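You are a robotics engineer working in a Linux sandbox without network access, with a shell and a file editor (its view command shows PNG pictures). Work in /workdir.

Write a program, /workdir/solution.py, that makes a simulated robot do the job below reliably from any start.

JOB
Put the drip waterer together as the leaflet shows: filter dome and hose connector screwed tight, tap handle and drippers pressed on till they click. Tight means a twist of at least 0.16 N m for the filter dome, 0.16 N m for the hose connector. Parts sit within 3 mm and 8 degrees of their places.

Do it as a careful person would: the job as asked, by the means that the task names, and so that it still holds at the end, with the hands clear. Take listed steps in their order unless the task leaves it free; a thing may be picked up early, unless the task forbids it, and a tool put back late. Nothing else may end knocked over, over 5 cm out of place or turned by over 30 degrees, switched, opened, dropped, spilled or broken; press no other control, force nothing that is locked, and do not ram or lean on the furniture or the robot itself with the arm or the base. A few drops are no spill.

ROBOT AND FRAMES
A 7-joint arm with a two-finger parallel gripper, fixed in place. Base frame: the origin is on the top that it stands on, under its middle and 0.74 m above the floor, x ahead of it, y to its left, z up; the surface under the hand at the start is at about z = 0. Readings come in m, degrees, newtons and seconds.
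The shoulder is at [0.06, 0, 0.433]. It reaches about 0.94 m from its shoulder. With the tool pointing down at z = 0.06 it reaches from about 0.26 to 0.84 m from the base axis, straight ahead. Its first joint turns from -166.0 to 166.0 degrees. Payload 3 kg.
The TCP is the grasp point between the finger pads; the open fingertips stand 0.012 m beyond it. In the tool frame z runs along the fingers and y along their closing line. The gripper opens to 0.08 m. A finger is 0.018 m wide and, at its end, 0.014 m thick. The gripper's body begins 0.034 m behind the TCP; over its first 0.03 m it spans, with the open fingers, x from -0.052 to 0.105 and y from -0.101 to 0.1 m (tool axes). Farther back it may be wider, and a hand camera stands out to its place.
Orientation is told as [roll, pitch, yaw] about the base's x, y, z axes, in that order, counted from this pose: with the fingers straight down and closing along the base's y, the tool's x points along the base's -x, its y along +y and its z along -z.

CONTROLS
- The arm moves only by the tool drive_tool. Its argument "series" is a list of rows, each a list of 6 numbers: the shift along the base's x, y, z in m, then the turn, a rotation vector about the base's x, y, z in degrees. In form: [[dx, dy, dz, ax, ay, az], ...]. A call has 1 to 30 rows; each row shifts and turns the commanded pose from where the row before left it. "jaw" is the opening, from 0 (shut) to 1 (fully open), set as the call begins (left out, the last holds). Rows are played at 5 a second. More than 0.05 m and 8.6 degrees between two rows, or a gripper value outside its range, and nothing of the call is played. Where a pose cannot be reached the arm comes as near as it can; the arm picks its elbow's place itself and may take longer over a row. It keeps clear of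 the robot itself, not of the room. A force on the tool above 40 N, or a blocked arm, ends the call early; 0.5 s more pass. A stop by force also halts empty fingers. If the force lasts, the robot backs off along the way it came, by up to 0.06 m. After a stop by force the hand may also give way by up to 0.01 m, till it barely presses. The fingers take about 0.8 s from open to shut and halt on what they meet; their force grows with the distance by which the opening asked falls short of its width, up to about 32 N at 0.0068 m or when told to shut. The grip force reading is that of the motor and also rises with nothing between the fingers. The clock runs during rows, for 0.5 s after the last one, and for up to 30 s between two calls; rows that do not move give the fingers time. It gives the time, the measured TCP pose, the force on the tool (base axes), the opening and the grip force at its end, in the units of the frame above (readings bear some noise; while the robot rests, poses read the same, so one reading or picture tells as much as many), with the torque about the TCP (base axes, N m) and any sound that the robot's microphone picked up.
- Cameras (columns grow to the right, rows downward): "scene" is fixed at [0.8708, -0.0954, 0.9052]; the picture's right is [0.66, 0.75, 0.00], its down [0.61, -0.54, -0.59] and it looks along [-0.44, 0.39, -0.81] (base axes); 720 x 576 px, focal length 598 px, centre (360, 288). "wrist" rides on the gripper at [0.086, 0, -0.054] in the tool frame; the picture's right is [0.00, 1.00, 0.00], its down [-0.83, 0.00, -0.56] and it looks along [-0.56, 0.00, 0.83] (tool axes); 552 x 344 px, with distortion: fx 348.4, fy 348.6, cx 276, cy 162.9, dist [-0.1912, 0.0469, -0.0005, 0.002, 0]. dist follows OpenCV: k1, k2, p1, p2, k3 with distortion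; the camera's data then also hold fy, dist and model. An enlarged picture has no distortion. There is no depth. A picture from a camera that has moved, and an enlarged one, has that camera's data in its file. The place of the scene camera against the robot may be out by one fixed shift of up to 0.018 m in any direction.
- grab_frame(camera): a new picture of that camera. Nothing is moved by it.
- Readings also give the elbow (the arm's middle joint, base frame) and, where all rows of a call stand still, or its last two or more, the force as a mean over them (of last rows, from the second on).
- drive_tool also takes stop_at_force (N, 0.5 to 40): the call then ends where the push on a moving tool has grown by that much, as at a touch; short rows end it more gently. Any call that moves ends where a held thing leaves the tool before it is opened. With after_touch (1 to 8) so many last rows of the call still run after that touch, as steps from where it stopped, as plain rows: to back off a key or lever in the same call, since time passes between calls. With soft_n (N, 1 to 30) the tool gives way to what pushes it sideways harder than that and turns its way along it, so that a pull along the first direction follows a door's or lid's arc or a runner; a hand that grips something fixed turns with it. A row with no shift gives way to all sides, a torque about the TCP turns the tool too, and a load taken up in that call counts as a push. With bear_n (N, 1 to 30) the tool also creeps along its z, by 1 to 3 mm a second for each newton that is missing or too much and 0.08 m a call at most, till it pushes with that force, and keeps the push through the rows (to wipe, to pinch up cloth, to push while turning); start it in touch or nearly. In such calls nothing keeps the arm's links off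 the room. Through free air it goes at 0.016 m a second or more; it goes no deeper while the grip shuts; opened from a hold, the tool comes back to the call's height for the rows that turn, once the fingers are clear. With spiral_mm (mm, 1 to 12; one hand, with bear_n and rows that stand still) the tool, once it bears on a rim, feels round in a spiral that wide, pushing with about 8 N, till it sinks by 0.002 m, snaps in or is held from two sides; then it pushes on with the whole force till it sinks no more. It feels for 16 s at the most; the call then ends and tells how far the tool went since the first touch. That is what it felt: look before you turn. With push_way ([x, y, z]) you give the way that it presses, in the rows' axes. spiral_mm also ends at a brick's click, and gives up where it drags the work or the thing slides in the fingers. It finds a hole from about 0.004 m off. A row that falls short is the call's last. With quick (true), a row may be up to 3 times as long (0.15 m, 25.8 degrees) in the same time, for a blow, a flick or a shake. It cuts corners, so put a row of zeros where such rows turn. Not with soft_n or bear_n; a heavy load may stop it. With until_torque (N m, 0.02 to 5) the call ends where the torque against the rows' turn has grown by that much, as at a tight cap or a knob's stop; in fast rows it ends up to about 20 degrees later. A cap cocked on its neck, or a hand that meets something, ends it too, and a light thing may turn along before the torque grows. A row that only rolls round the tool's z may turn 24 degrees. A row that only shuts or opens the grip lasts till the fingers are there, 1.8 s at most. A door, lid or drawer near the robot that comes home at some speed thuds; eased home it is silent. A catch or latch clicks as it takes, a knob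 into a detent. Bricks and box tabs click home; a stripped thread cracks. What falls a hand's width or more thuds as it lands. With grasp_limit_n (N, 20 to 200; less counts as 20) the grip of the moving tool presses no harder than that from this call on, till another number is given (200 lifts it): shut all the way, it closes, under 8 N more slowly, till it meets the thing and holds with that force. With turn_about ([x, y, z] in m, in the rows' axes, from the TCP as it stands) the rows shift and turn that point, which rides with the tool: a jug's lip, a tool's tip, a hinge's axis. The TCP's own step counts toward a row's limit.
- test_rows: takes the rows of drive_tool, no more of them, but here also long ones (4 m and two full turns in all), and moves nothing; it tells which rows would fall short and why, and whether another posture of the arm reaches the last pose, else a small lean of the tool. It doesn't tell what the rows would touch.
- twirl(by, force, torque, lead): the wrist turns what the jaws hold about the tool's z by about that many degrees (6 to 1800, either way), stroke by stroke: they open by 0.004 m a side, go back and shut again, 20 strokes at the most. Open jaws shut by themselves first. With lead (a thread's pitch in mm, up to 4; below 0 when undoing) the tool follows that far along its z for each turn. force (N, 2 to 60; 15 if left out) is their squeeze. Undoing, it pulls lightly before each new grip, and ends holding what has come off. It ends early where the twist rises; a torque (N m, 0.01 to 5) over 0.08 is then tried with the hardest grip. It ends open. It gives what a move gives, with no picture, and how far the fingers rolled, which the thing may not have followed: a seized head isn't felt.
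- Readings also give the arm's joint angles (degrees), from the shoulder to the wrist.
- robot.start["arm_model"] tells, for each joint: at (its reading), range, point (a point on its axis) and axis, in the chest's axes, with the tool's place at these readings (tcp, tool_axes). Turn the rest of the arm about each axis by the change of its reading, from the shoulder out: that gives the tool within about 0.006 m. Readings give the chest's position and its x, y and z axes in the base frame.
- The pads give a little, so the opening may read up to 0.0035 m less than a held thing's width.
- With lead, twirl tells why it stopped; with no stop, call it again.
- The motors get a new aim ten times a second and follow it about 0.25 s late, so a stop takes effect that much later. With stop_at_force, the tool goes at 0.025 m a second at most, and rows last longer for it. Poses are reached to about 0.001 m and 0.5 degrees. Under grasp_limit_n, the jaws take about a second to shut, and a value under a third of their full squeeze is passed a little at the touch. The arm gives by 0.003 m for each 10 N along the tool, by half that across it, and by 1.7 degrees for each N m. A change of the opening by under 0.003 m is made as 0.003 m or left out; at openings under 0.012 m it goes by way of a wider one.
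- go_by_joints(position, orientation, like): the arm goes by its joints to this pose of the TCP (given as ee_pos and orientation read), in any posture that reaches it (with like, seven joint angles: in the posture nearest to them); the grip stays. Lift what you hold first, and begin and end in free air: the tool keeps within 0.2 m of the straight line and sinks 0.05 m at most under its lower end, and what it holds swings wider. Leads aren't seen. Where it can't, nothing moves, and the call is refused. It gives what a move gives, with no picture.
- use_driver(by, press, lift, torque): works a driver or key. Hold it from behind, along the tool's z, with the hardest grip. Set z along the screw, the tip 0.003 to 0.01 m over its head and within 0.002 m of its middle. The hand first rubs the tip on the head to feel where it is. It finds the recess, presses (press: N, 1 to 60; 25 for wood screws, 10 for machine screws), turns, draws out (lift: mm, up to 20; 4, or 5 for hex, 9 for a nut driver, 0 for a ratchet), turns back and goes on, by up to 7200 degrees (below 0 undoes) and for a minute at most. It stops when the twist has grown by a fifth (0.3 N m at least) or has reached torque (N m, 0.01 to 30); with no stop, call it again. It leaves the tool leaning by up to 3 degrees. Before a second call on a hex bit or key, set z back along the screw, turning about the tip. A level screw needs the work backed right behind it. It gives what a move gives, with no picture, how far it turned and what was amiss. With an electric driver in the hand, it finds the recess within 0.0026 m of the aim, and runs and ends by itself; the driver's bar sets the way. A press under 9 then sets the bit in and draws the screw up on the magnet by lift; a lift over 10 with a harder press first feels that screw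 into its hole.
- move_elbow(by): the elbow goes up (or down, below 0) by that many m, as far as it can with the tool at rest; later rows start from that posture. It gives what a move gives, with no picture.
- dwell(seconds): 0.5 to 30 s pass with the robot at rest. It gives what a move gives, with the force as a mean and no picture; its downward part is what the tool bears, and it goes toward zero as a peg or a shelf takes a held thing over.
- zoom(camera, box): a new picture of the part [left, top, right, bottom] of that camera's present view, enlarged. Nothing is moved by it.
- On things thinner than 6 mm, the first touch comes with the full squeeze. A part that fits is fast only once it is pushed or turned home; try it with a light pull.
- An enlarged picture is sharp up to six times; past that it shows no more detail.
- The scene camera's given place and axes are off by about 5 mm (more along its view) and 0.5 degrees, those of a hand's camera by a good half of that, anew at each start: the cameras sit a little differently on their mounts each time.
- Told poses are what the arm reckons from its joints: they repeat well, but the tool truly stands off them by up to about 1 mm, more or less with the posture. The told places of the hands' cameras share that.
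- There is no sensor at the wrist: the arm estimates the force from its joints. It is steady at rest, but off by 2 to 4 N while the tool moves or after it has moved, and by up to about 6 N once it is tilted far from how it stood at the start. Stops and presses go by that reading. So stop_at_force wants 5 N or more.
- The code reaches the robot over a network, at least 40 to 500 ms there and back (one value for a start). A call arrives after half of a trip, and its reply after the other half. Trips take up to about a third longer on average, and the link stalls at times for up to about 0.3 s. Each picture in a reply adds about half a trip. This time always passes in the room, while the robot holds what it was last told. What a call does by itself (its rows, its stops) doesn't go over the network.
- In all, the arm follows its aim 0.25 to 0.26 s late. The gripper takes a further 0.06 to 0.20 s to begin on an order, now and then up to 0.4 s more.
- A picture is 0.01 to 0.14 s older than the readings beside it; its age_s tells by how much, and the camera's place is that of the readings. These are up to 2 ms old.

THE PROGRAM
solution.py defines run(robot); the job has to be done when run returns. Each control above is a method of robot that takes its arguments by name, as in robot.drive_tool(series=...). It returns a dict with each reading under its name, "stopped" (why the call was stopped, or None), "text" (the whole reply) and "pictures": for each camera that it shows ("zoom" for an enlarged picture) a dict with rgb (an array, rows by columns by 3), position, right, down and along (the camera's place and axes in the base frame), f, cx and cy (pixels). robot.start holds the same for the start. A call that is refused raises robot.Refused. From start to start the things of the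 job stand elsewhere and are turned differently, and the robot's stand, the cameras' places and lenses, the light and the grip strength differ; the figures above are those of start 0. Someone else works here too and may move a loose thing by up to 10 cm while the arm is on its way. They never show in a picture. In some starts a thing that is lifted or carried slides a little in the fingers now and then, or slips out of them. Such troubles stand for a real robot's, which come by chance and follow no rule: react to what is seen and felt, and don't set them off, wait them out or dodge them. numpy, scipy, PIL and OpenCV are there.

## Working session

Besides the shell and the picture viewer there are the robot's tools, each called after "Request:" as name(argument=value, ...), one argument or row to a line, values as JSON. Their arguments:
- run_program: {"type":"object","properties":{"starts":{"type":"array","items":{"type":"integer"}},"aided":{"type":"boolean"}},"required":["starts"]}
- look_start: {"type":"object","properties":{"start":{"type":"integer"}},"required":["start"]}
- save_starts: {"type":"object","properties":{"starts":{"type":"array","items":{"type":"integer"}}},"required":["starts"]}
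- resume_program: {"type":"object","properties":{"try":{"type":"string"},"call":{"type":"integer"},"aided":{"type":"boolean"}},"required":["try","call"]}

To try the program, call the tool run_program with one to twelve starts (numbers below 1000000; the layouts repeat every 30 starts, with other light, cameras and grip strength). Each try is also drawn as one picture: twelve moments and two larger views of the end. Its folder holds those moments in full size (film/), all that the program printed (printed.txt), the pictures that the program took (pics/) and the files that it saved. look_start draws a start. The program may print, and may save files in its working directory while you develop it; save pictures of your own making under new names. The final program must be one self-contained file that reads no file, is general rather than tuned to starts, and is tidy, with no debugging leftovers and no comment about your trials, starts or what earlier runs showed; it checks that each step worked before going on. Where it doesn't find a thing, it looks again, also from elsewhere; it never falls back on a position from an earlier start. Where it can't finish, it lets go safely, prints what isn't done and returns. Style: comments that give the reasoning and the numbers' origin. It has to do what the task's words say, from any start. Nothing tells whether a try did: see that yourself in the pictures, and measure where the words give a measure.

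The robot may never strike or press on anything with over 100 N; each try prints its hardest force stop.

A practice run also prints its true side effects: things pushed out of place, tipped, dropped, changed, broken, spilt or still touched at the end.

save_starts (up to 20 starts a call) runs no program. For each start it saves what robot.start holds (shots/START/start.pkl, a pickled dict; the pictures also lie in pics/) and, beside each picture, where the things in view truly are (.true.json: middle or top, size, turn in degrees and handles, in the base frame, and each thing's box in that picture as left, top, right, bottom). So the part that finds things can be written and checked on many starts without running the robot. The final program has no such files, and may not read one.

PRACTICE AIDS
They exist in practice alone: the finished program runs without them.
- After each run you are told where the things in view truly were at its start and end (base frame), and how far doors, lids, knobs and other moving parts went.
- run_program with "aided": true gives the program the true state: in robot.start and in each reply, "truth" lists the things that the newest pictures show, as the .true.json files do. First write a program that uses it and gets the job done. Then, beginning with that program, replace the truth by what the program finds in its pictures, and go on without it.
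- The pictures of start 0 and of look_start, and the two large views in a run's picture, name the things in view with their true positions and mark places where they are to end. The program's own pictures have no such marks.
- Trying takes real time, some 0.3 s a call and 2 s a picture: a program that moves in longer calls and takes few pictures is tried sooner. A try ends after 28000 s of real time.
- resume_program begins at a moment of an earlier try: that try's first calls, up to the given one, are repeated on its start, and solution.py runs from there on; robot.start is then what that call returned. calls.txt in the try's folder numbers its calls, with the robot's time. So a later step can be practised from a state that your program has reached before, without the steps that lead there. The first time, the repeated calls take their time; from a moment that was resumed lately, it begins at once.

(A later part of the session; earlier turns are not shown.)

```bash
cd /workdir && wc -l src/*.py && ls runs | tail -5
```

```text
    92 src/a_geo.py
   186 src/b_kin.py
   209 src/c_arm.py
    53 src/dev.py
   195 src/e_see.py
   254 src/f_things.py
   170 src/g_bench.py
   244 src/h_eyes.py
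   238 src/i_plan.py
   369 src/j_job.py
  2010 total
026_start41
027_start61
027_start62
027_start67
027_start69
```

```bash
cd /workdir && cat src/a_geo.py src/dev.py src/b_kin.py src/c_arm.py
```

```text
import itertools
from dataclasses import dataclass, field

import cv2
import numpy as np
from scipy.ndimage import map_coordinates
from scipy.optimize import least_squares
from scipy.spatial.transform import Rotation

# ---------------------------------------------------------------------------
# Poses: 4 x 4 matrices, or stacks of them. Millimetres and degrees throughout.
# ---------------------------------------------------------------------------

UP = np.array([0.0, 0.0, 1.0])


def identity(shape):
    T = np.zeros(shape + (4, 4))
    T[...] = np.eye(4)
    return T


def shift(x=0.0, y=0.0, z=0.0):
    T = identity(np.broadcast(x, y, z).shape)
    T[..., 0, 3], T[..., 1, 3], T[..., 2, 3] = x, y, z
    return T


def turn(axis, degrees):
    i, j = {"x": (1, 2), "y": (2, 0), "z": (0, 1)}[axis]
    a = np.radians(degrees)
    T = identity(np.shape(a))
    T[..., i, i] = T[..., j, j] = np.cos(a)
    T[..., j, i], T[..., i, j] = np.sin(a), -np.sin(a)
    return T


def frame(R, p):
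    T = np.eye(4)
    T[:3, :3], T[:3, 3] = R, p
    return T


def step(v):
    """The pose given by a shift v[:3] and a rotation vector v[3:]."""
    return frame(Rotation.from_rotvec(v[3:6], degrees=True).as_matrix(), v[:3])


def inv(T):
    return np.linalg.inv(T)


def place(T, points):
    """Points (n, 3) of the frame or frames T, told in the frame around."""
    return np.asarray(points, float) @ np.swapaxes(T[..., :3, :3], -1, -2) + T[..., None, :3, 3]


def at(T, x=0.0, y=0.0, z=0.0):
    return T[..., :3, :3] @ np.array([x, y, z], float) + T[..., :3, 3]


def difference(A, B):
    """Shift and rotation vector, in the outer axes, that lead from pose A to pose B."""
    w = Rotation.from_matrix(B[:3, :3] @ A[:3, :3].T).as_rotvec(degrees=True)
    return np.r_[B[:3, 3] - A[:3, 3], w]


def length(v):
    return np.sqrt(np.einsum("...i,...i", v, v))


def unit(v):
    return v / np.maximum(length(v), 1e-9)[..., None]


def angle(u, v):
    return np.degrees(np.arccos(np.clip(np.sum(unit(u) * unit(v), -1), -1, 1)))


def wrap(degrees, period=360.0):
    return (degrees + period / 2) % period - period / 2


def heading(v):
    return np.degrees(np.arctan2(v[..., 1], v[..., 0]))


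def grid(*axes):
    """All combinations of the values, as one flat array for each axis."""
    return [a.ravel() for a in np.meshgrid(*axes, indexing="ij")]


import time as _time, pickle as _pickle
VERBOSE = True
QUIET = False
_LOG = []
def note(*a):
    if not _LOG: _LOG.append(open('log.txt', 'w'))
    print(*a, file=_LOG[0], flush=True)
def log(*a):
    note(*[np.round(x, 2).tolist() if isinstance(x, (np.ndarray, float, np.floating)) else x for x in a])
def trace(control, arguments, r):
    if not VERBOSE: return
    a = {k: v for k, v in arguments.items() if k not in ('series', 'position', 'orientation', 'like')}
    extra = [l for l in r['text'].split('\n') if not l.startswith(('clock', 'ee_pos', 'orientation', 'force:', 'mean force', 'wrist_torque', 'grip_width', 'finger_force', 'joint', 'elbow', 'chest', 'stop'))]
    s = ''
    if 'series' in arguments: s = (np.sum(arguments['series'], 0) * [1000, 1000, 1000, 1, 1, 1]).round(1).tolist()
    if 'like' in arguments: s = 'dq %.1f' % np.abs(np.array(arguments['like']) - r['joint angles']).max()
    note('   .', r['clock'], control[:5], s, a or '', (np.array(r['ee_pos']) * 1000).round(1).tolist(), r['orientation'], 'F', r['force'], 'T', r['wrist_torque'], 'w', round(r['grip_width'] * 1000, 1), r['finger_force'], (r['stopped'] or '')[:110], extra or '')
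SHOW = [0]
def show(tag, sights, x, up=1):
    if SHOW is None: return
    pics = []
    for s in sights:
        if not any(s.picture is p for p in pics): pics.append(s.picture)
    p = pics[-1]
    im = np.ascontiguousarray(np.clip(p.raw, 0, 255).astype(np.uint8)[:, :, ::-1])
    for s in sights:
        if s.picture is p:
            for u in p.lens(place(s.view(x), s.outline(x)[0])): cv2.circle(im, tuple(int(k) for k in np.rint(u)), 0, (255, 0, 255), -1)
    SHOW[0] += 1
    cv2.putText(im, f'{SHOW[0]} {tag} ' + ' '.join(f'{s.support:.2f}/{s.count}' for s in sights if s.picture is p), (3, 14), 0, .45, (0, 255, 255), 1)
    cv2.imwrite(f'dbg_{SHOW[0]:03d}_{tag.replace(" ", "_")}.jpg', im)
def save_state(job, tag):
    b = job.bench
    _pickle.dump(dict(M=b.manifold, corr=job.eyes.correction, mat=job.eyes.mat, mount=job.eyes.mount, lens=(job.eyes.lens.size, job.eyes.lens.f, job.eyes.lens.centre), parts=[(p.pose, p.sure, p.mounted) for p in b.parts],
                      held=None if b.held is None else b.parts.index(b.held), grip=b.grip, hold=None if b.held is None else b.held.holds.index(job.hold)), open(f'state_{tag}.pkl', 'wb'))
    note('STATE', tag, 'clock', job.arm.reply['clock'])
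def load_state(robot):
    import base64
    st = _pickle.loads(base64.b64decode(STATE))
    job = Job.__new__(Job); job.hold = job.home = None; job.arm = Arm(robot); e = job.eyes = Eyes.__new__(Eyes)
    e.arm, e.mount, e.correction, e.mat = job.arm, st['mount'], st['corr'], st['mat']
    e.lens = Picture.__new__(Picture); e.lens.size, e.lens.f, e.lens.centre = st['lens']
    b = job.bench = e.bench = Bench(st['M']); job.planner = Planner(job.arm, b)
    for p, v in zip(b.parts, st['parts']): p.pose, p.sure, p.mounted = v
    if st['held'] is not None:
        b.held = b.parts[st['held']]; job.hold = b.held.holds[st['hold']]; job.carry(st['grip'])
    return job
def keep(tag, picture):
    SHOW[0] += 1
    im = np.ascontiguousarray(np.clip(picture.raw, 0, 255).astype(np.uint8)[:, :, ::-1]); cv2.putText(im, f'{SHOW[0]} {tag}', (3, 14), 0, .45, (0, 255, 255), 1)
    cv2.imwrite(f'dbg_{SHOW[0]:03d}_{tag.replace(" ", "_")}.jpg', im)
    p = {k: getattr(picture, k) for k in ('told', 'pose', 'f', 'centre', 'opening', 'tool')}; p['raw'] = np.uint8(np.clip(picture.raw + .5, 0, 255)); p['mat'] = (picture.raw / picture.rgb)[np.isfinite(picture.raw / picture.rgb).all(-1)][0]
    _pickle.dump(p, open(f'dbg_{SHOW[0]:03d}.pkl', 'wb'))
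# ---------------------------------------------------------------------------
# The arm's kinematics. The lengths are the distances between the joint axes
# that robot.start["arm_model"] tells; the joints turn about z y z y z y z.
# ---------------------------------------------------------------------------

SHOULDER = np.array([60.0, 0.0, 433.0])
UPPER_ARM = np.array([82.5, 0.0, 316.0])
FOREARM = np.array([-82.5, 0.0, 384.0])
WRIST_TO_TCP = np.array([-88.0, 0.0, 207.0])
JOINT_LOW = np.array([-164.0, -99.0, -164.0, 6.0, -164.0, -33.0, -209.0])
JOINT_HIGH = np.array([164.0, 99.0, 164.0, 174.0, 164.0, 179.0, 119.0])
FINGERS_DOWN = turn("y", 180.0)      # the pose that the robot calls orientation [0, 0, 0]


def link_frames(q):
    """Frames of the upper arm, the forearm, the two wrist links and the tool at joint angles q."""
    q = np.moveaxis(np.asarray(q, float), -1, 0)
    upper = shift(*SHOULDER) @ turn("z", q[0]) @ turn("y", q[1]) @ turn("z", q[2])
    fore = upper @ shift(*UPPER_ARM) @ turn("y", q[3])
    wrist = fore @ shift(*FOREARM) @ turn("z", q[4])
    bent = wrist @ turn("y", q[5])
    return upper, fore, wrist, bent, bent @ shift(*WRIST_TO_TCP) @ turn("z", q[6])


def tool_pose(q):
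    return link_frames(q)[-1]


def joint_margin(q):
    return np.minimum(q - JOINT_LOW, JOINT_HIGH - q)


def postures(T, last=np.arange(-204.0, 116.0, 4.0)):
    """Joint angles (n, 7) that reach the tool pose T, in closed form for each angle of the last joint."""
    bent = T @ turn("z", -last) @ shift(*-WRIST_TO_TCP)
    w = np.einsum("nji,nj->ni", bent[:, :3, :3], bent[:, :3, 3] - SHOULDER)
    a, b = length(UPPER_ARM), length(FOREARM)
    cosine = (length(w) ** 2 - a * a - b * b) / (2 * a * b)
    elbow = np.degrees(np.arccos(np.clip(cosine, -1, 1))) + angle(UPPER_ARM, FOREARM)
    u = turn("y", -elbow)[:, :3, :3] @ UPPER_ARM + FOREARM
    sine = -w[:, 1] / u[:, 0]
    ok = (np.abs(cosine) < 1) & (np.abs(sine) < 1)
    bent, w, u, elbow, last = bent[ok], w[ok], u[ok], elbow[ok], last[ok]
    roll = np.degrees(np.arcsin(sine[ok]))
    found = []
    for q5 in (roll, wrap(180 - roll)):
        q6 = wrap(np.degrees(np.arctan2(u[:, 0] * np.cos(np.radians(q5)), u[:, 2]) - np.arctan2(w[:, 0], w[:, 2])))
        R = bent @ turn("y", -q6) @ turn("z", -q5) @ turn("y", -elbow)
        q1, q2 = heading(R[:, :2, 2]), angle(R[:, :3, 2], UP)
        q3 = np.degrees(np.arctan2(R[:, 2, 1], -R[:, 2, 0]))
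        found.append(np.c_[q1, q2, q3, elbow, q5, q6, last])
        found.append(np.c_[wrap(q1 + 180), -q2, wrap(q3 + 180), elbow, q5, q6, last])
    q = np.vstack(found)
    return q[joint_margin(q).min(1) > 2]


def follow(q, T):
    """The posture at pose T that the least joint motion from q leads to, as in a straight move; or None."""
    q = np.array(q, float)
    weight = np.r_[np.ones(3), np.full(3, 4.0)]       # one degree counts as 4 mm
    for _ in range(25):
        upper, fore, wrist, bent, tool = link_frames(q)
        error = difference(tool, T) * weight
        if length(error) < 0.1:
            return q if joint_margin(q).min() > 1 else None
        axes = np.array([UP, turn("z", q[0])[:3, 1], upper[:3, 2], fore[:3, 1], wrist[:3, 2], bent[:3, 1], tool[:3, 2]])
        levers = tool[:3, 3] - np.array([F[:3, 3] for F in (upper, upper, upper, fore, wrist, wrist, tool)])
        J = (np.c_[np.radians(np.cross(axes, levers)), axes] * weight).T
        dq = J.T @ np.linalg.solve(J @ J.T + 0.02 * np.eye(6), error)
        q += dq / max(1.0, np.abs(dq).max() / 8)
    return None


def awkwardness(q):
    """Low for postures with the elbow up, a plain wrist and room left in every joint."""
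    cramped = np.sum(np.maximum(0, 1 - joint_margin(q) / [30, 20, 30, 12, 30, 20, 30]) ** 2, -1)
    straight = np.maximum(0, 1 - (q[..., 3] - 27) / 25) ** 2
    return 4 * cramped + 2 * straight + (q[..., 2] / 70) ** 2 + (q[..., 4] / 110) ** 2


# ---------------------------------------------------------------------------
# What the robot has to keep clear of, and its own shape.
# ---------------------------------------------------------------------------

@dataclass
class Block:
    """A box, or a cylinder round its z, with its middle at `pose`."""
    pose: np.ndarray
    half: np.ndarray
    round: bool = False

    def __post_init__(self):
        self.back, self.span = inv(self.pose), length(self.half)

    def moved(self, T, grown=0.0):
        return Block(T @ self.pose, self.half + grown, self.round)

    def distance(self, points):
        """From the surface; below zero inside."""
        p = np.abs(self.back[:3, :3] @ points.reshape(-1, 3).T + self.back[:3, 3:])
        if self.round:
            p = np.array([np.sqrt(p[0] ** 2 + p[1] ** 2), p[2]])
        d = p - self.half[-len(p):, None]
        return (np.sqrt((np.maximum(d, 0) ** 2).sum(0)) + np.minimum(d.max(0), 0)).reshape(points.shape[:-1])

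    def skin(self, spacing):
        """Points all over the surface."""
        counts = np.ceil(2 * self.half / spacing).astype(int) + 1
        p = np.stack(grid(*[np.linspace(-1, 1, n) for n in counts]), -1)
        p = p[np.abs(p).max(1) > 0.999]
        if self.round:
            p[:, :2] = unit(p[:, :2]) * np.abs(p[:, :2]).max(1, keepdims=True)
        return place(self.pose, p * self.half)


def box(xs, ys, zs):
    low, high = np.array([xs, ys, zs], float).T
    return Block(shift(*(low + high) / 2), (high - low) / 2)


def post(radius, z0, z1, x=0.0, y=0.0):
    return Block(shift(x, y, (z0 + z1) / 2), np.array([radius, radius, (z1 - z0) / 2]), True)


# The hand in its own axes: the robot's description, refined from a side view of the hand.
CAMERA_HOUSING = Block(shift(93.5, 0, -67.5) @ turn("y", -34.1), np.array([13.0, 17.0, 13.0]))
PALM = [
    box((-20, 20), (-102, 102), (-60, -34)),
    box((-29, 29), (-102, 102), (-107, -60)),
    box((-45, 45), (-102, 102), (-155, -107)),
    box((-52, -29), (-19, 19), (-84, -47)),
    Block(shift(57, 0, -86) @ turn("y", -23.0), np.array([32.0, 6.0, 6.0])),
    CAMERA_HOUSING,
]
PALM_POINTS = np.vstack([b.skin(s) for b, s in zip(PALM, (14, 22, 35, 14, 16, 13))])
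# One finger with its pad at y = 0; the corners of its tip are cut off by 3 mm.
FINGER = [box((-6, 6), (0, 14), (9, 12)), box((-9, 9), (0, 14.5), (-8, 9)),
          box((-10, 10), (0, 21), (-20, -8)), box((-11, 11), (0, 27), (-34, -20))]
FINGER_POINTS = np.vstack([b.skin(s) for b, s in zip(FINGER, (7, 9, 12, 14))])
# Balls round the links: the link's number in link_frames, the middle there, the radius.
LINK_BALLS = [(1, (0, 0, 0), 95), (1, (-82, 0, 120), 70), (1, (-82, 0, 220), 70), (2, (0, 0, -90), 85),
              (2, (0, 45, 0), 70), (2, (0, -45, 0), 70), (3, (-88, 0, -15), 65), (3, (-88, 0, 55), 50)]
# The robot's stand as the scene camera shows it: foot, plate and the pole on the plate; then the trunk.
STAND = [post(100, 0, 60), box((-220, 140), (-140, 220), (55, 103)), post(50, 100, 1500, -185, 165)]
TRUNK = [post(78, 100, 300, 60), box((-95, 60), (-95, 95), (100, 200)), post(115, 300, 500, 60)]


def finger_points(opening):
    one = FINGER_POINTS + [0, opening / 2, 0]
    return np.vstack([one, one * [1, -1, 1]])


def clearance(points, blocks, radii=0.0, far=55.0):
    """For each set of points (..., n, 3), its least distance from the blocks, up to `far`."""
    shape = points.shape[:-2]
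    points = points.reshape((-1,) + points.shape[-2:])
    middle = points.mean(1)
    reach = (length(points - middle[:, None]) + radii).max(1)
    least = np.full(len(points), far)
    # Most blocks are too far off to matter, which the ball round each of them shows cheaply.
    apart = length(middle[:, None] - np.reshape([block.pose[:3, 3] for block in blocks], (-1, 3))) - reach[:, None]
    for block, gap in zip(blocks, apart.min(0, initial=np.inf)):
        if gap - block.span < far:
            near = block.distance(middle) - reach < least
            if near.any():
                least[near] = np.minimum(least[near], (block.distance(points[near]) - radii).min(-1))
    return least.reshape(shape)


def hand_clearance(T, opening, blocks):
    """The palm counts as 2 mm thicker, as its shape is known less well than the fingers'."""
    return np.minimum(clearance(place(T, finger_points(opening)), blocks),
                      clearance(place(T, PALM_POINTS), blocks) - 2)


def arm_clearance(q, blocks):
    """The links' distance from the blocks, and the hand's from the forearm and the upper arm."""
    frames = link_frames(q)
    balls = np.stack([at(frames[link], *middle) for link, middle, _ in LINK_BALLS], -2)
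    radii = np.array([radius for _, _, radius in LINK_BALLS], float)
    corners = place(frames[-1], [(100, 0, -70), (0, 90, -60), (0, -90, -60), (0, 90, -140), (0, -90, -140)])
    own = np.concatenate([balls[..., :4, :], place(frames[0], [(0, 0, 150), (0, 0, 250)])], -2)
    folded = length(corners[..., None, :] - own[..., None, :, :]).min((-1, -2)) - 90
    return np.minimum(clearance(balls, blocks, radii), folded)


# ---------------------------------------------------------------------------
# Moving the arm.
# ---------------------------------------------------------------------------

class Trouble(Exception):
    """A step did not work out; whoever asked for it looks again and tries anew."""


class NoWay(Trouble):
    """No clear way was found, and the arm has not moved."""


class Lost(Trouble):
    """A search of the whole bench has not found the part."""


class Arm:
    def __init__(self, robot):
        self.robot = robot
        self.load = np.zeros((0, 3))        # surface points of what the fingers hold, in the tool's axes
        self.random = np.random.default_rng(0)
        self.heard = ""
        self.read(robot.start)

    def read(self, reply):
        self.reply = reply
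        R = Rotation.from_euler("xyz", reply["orientation"], degrees=True).as_matrix()
        self.pose = frame(R @ FINGERS_DOWN[:3, :3], 1000 * np.array(reply["ee_pos"]))
        self.joints = np.array(reply["joint angles"])
        self.opening = 1000 * reply["grip_width"]
        self.force, self.twist = np.array(reply["force"]), reply["wrist_torque"][2]
        self.heard += "".join(line for line in reply["text"].splitlines() if line.startswith("heard"))
        return reply

    def call(self, control, **arguments):
        try:
            reply = getattr(self.robot, control)(**arguments)
        except self.robot.Refused as refusal:
            raise Trouble(f"{control} was refused: {refusal}") from None
        trace(control, arguments, reply)  # DEV
        return self.read(reply)

    def drive(self, rows, **options):
        """drive_tool, with the rows' shifts in mm."""
        series = np.reshape(rows, (-1, 6)) * np.r_[np.full(3, 0.001), np.ones(3)]
        return self.call("drive_tool", series=series.tolist(), **options)

    def wait(self, seconds=0.5):
        return self.call("dwell", seconds=seconds)

    def grip(self, opening, **options):
        return self.drive(np.zeros(6), jaw=float(np.clip(opening / 80, 0, 1)), **options)

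    def slide(self, T, stride=15.0, **options):
        """Straight to the pose T, `stride` mm a row."""
        d = difference(self.pose, T)
        n = int(np.clip(np.ceil(max(length(d[:3]) / stride, length(d[3:]) / 5)), 1, 28))
        return self.drive([d / n] * n + [np.zeros(6)], **options)

    def feel(self, T, force=5):
        """Towards T until something is touched; at 5 mm a second the stop's lag adds only a millimetre."""
        return self.slide(T, stride=1.0, stop_at_force=force)

    def bear(self, force, aside=(0, 0), **options):
        """Presses straight down with that force, while it moves `aside`."""
        return self.drive([np.r_[aside, np.zeros(4)] / 8] * 8, bear_n=force, push_way=[0, 0, -1], **options)

    def swing(self, axis, degrees, pace, **options):
        """Turns about the vertical through the point `axis`, `pace` degrees a row. Returns how far it got."""
        start, n = self.pose, int(np.ceil(abs(degrees) / pace))
        poses = shift(*axis) @ turn("z", np.linspace(0, degrees, n + 1)) @ shift(*-axis) @ start
        self.drive([difference(a, b) for a, b in zip(poses, poses[1:])] + [np.zeros(6)], **options)
        return abs(difference(start, self.pose)[5])

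    def room(self, q, blocks):
        """How far the robot and its load stay from everything in the postures q."""
        T = tool_pose(q)
        least = np.minimum(hand_clearance(T, self.opening, blocks + STAND + TRUNK), arm_clearance(q, blocks + STAND))
        if len(self.load):
            least = np.minimum(least, clearance(place(T, self.load), blocks + STAND + TRUNK))
        return least

    def lowest(self, T):
        return place(T, np.vstack([finger_points(self.opening), PALM_POINTS[::7], self.load]))[..., 2].min(-1)

    def travel(self, goal, blocks, wanted=18.0):
        """To the posture `goal`, keeping `wanted` mm from the blocks."""
        for q in Route(self, goal, blocks, wanted).stops():
            T = tool_pose(q)
            turned = Rotation.from_matrix(T[:3, :3] @ FINGERS_DOWN[:3, :3]).as_euler("xyz", degrees=True)
            reply = self.call("go_by_joints", position=(T[:3, 3] / 1000).tolist(),
                              orientation=turned.tolist(), like=q.tolist())
            if reply["stopped"] or length(self.pose[:3, 3] - T[:3, 3]) > 10:
                raise Trouble(f"the arm was stopped on its way: {reply['stopped']}")

    def choices(self, T, blocks, wanted=8.0):
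        """Clear postures for the pose T with their costs: the handiest first, each well unlike those before."""
        q = postures(T)
        change = np.abs(q - self.joints)
        cost = awkwardness(q) + change.sum(1) / 600 + change[:, :6].sum(1) / 300 * (len(self.load) > 0)
        while np.isfinite(cost).any():
            k = np.argmin(cost)
            clear = arm_clearance(q[k], blocks + STAND) > wanted
            if clear:
                yield q[k], cost[k]
            cost[np.abs(q - q[k]).max(1) < (35 if clear else 15)] = np.inf


class Route:
    """A clear way from the arm's posture to another: a list of postures, joined straight in joint space."""

    def __init__(self, arm, goal, blocks, wanted):
        self.arm, self.blocks, self.wanted = arm, blocks, wanted
        self.ends = np.array([arm.joints, goal])
        poses = tool_pose(self.ends)
        self.places, self.room, self.low = at(poses), arm.room(self.ends, blocks) - 1, arm.lowest(poses) - 4
        # The empty hand stays over the tallest loose part (68 mm), wherever that may have been moved to.
        # A part is carried low and slowly, so that it doesn't bounce or roll far if it should fall.
        self.loaded = len(arm.load) > 0
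        self.cruise, self.stride = (45.0, 45.0) if self.loaded else (75.0, np.inf)
        log("route room", self.room) if self.room.min() < 0 else 0  # DEV

    def stops(self):
        way = self.find()
        return self.divided(self.lowered(self.divided(way)) if self.loaded else way)[1:]

    def clear(self, a, b):
        q = np.linspace(a, b, 2 + int(np.abs(a - b).max() / 2))
        # Near its two ends a way can't have more room than the ends have themselves.
        T = tool_pose(q)
        gone = at(T)[:, None] - self.places
        away = np.maximum(length(gone) - 60, length(gone[..., :2]) * (self.room < 8))
        need = np.minimum(self.wanted, (self.room + 0.2 * away).min(1))
        height = np.minimum(self.cruise, (self.low + 0.4 * length(gone[..., :2])).min(1))
        return (self.arm.lowest(T) >= height).all() and all(
            (self.arm.room(q[k::4], self.blocks) >= need[k::4]).all() for k in range(min(4, len(q))))

    def arched(self, rise):
        """The joints turn evenly, but the TCP is drawn to the straight line, arched up by `rise`; or None."""
        way = list(np.linspace(*self.ends, 7))
        for k in range(1, len(way) - 1):
            share = k / (len(way) - 1)
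            aim = self.places[0] + share * (self.places[1] - self.places[0]) + rise * np.sin(np.pi * share) ** 0.5 * UP
            way[k] = follow(way[k], frame(tool_pose(way[k])[:3, :3], aim))
            if way[k] is None:
                return None
        return way

    def raised(self, q):
        """Ways from q straight up, each longer than the one before."""
        ways, T = [[q]], tool_pose(q)
        for rise in (30, 60, 100, 150, 220):
            q = follow(q, shift(z=rise) @ T)
            if q is None or not self.clear(ways[-1][-1], q):
                break
            ways.append(ways[-1] + [q])
        return ways

    def find(self):
        (start, goal), random = self.ends, self.arm.random
        if self.clear(start, goal):
            return [start, goal]
        for rise in (0, 25, 60, 110) * self.loaded:
            way = self.arched(rise)
            if way and all(self.clear(a, b) for a, b in zip(way, way[1:])):
                return way
        trees = self.raised(start), self.raised(goal)
        for out, back in sorted(itertools.product(*trees), key=lambda pair: len(pair[0]) ** 3 + len(pair[1]) ** 3)[1:]:
            if self.clear(out[-1], back[-1]):
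                return self.shortened(out + back[::-1])
        # Otherwise ways grow from both ends towards chance postures with the hand high, until two of them meet.
        for tries in range(500):
            aim = start + random.uniform() * (goal - start)
            aim[[1, 3]] += random.uniform() * (np.array([0, 110]) - aim[[1, 3]])
            aim = np.clip(aim + random.normal(0, 8 + tries / 15, 7), JOINT_LOW + 6, JOINT_HIGH - 6)
            tree = trees[tries % 2]
            way = min(tree, key=lambda way: length(way[-1] - aim))
            q = way[-1] + (aim - way[-1]) * random.choice([0.1, 0.3, 1.0])
            if self.clear(way[-1], q):
                tree.append(way + [q])
                out, back = (min(tree, key=lambda way: length(way[-1] - q)) for tree in trees)
                if self.clear(out[-1], back[-1]):
                    return self.shortened(out + back[::-1])
        raise NoWay("there is no clear way to the next pose")

    def shortened(self, way):
        if len(way) < 3:
            return way
        k = next(k for k in range(len(way) - 1, 0, -1) if k == 1 or self.clear(way[0], way[k]))
        return way[:1] + self.shortened(way[k:])

    def divided(self, way):
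        """In pieces short enough that the arm keeps to the checked way, and gathers no speed with a part."""
        stops = way[:1]
        for q in way[1:]:
            path = length(np.diff(at(tool_pose(np.linspace(stops[-1], q, 9))), axis=0)).sum()
            pieces = max(path / self.stride, np.max(np.abs(q - stops[-1]) / [40, 30, 40, 40, 60, 50, 90]))
            stops += list(np.linspace(stops[-1], q, int(np.ceil(pieces - 0.01)) + 1)[1:])
        return stops

    def lowered(self, way):
        """With every stop let down as far as the way stays clear."""
        for drop in (60, 60, 30, 30, 15, 15, 8):
            for k in range(1, len(way) - 1):
                T = shift(z=-drop) @ tool_pose(way[k])
                q = follow(way[k], T) if self.arm.lowest(T) > self.low.min() else None
                if q is not None and self.clear(way[k - 1], q) and self.clear(q, way[k + 1]):
                    way[k] = q
        return way
```

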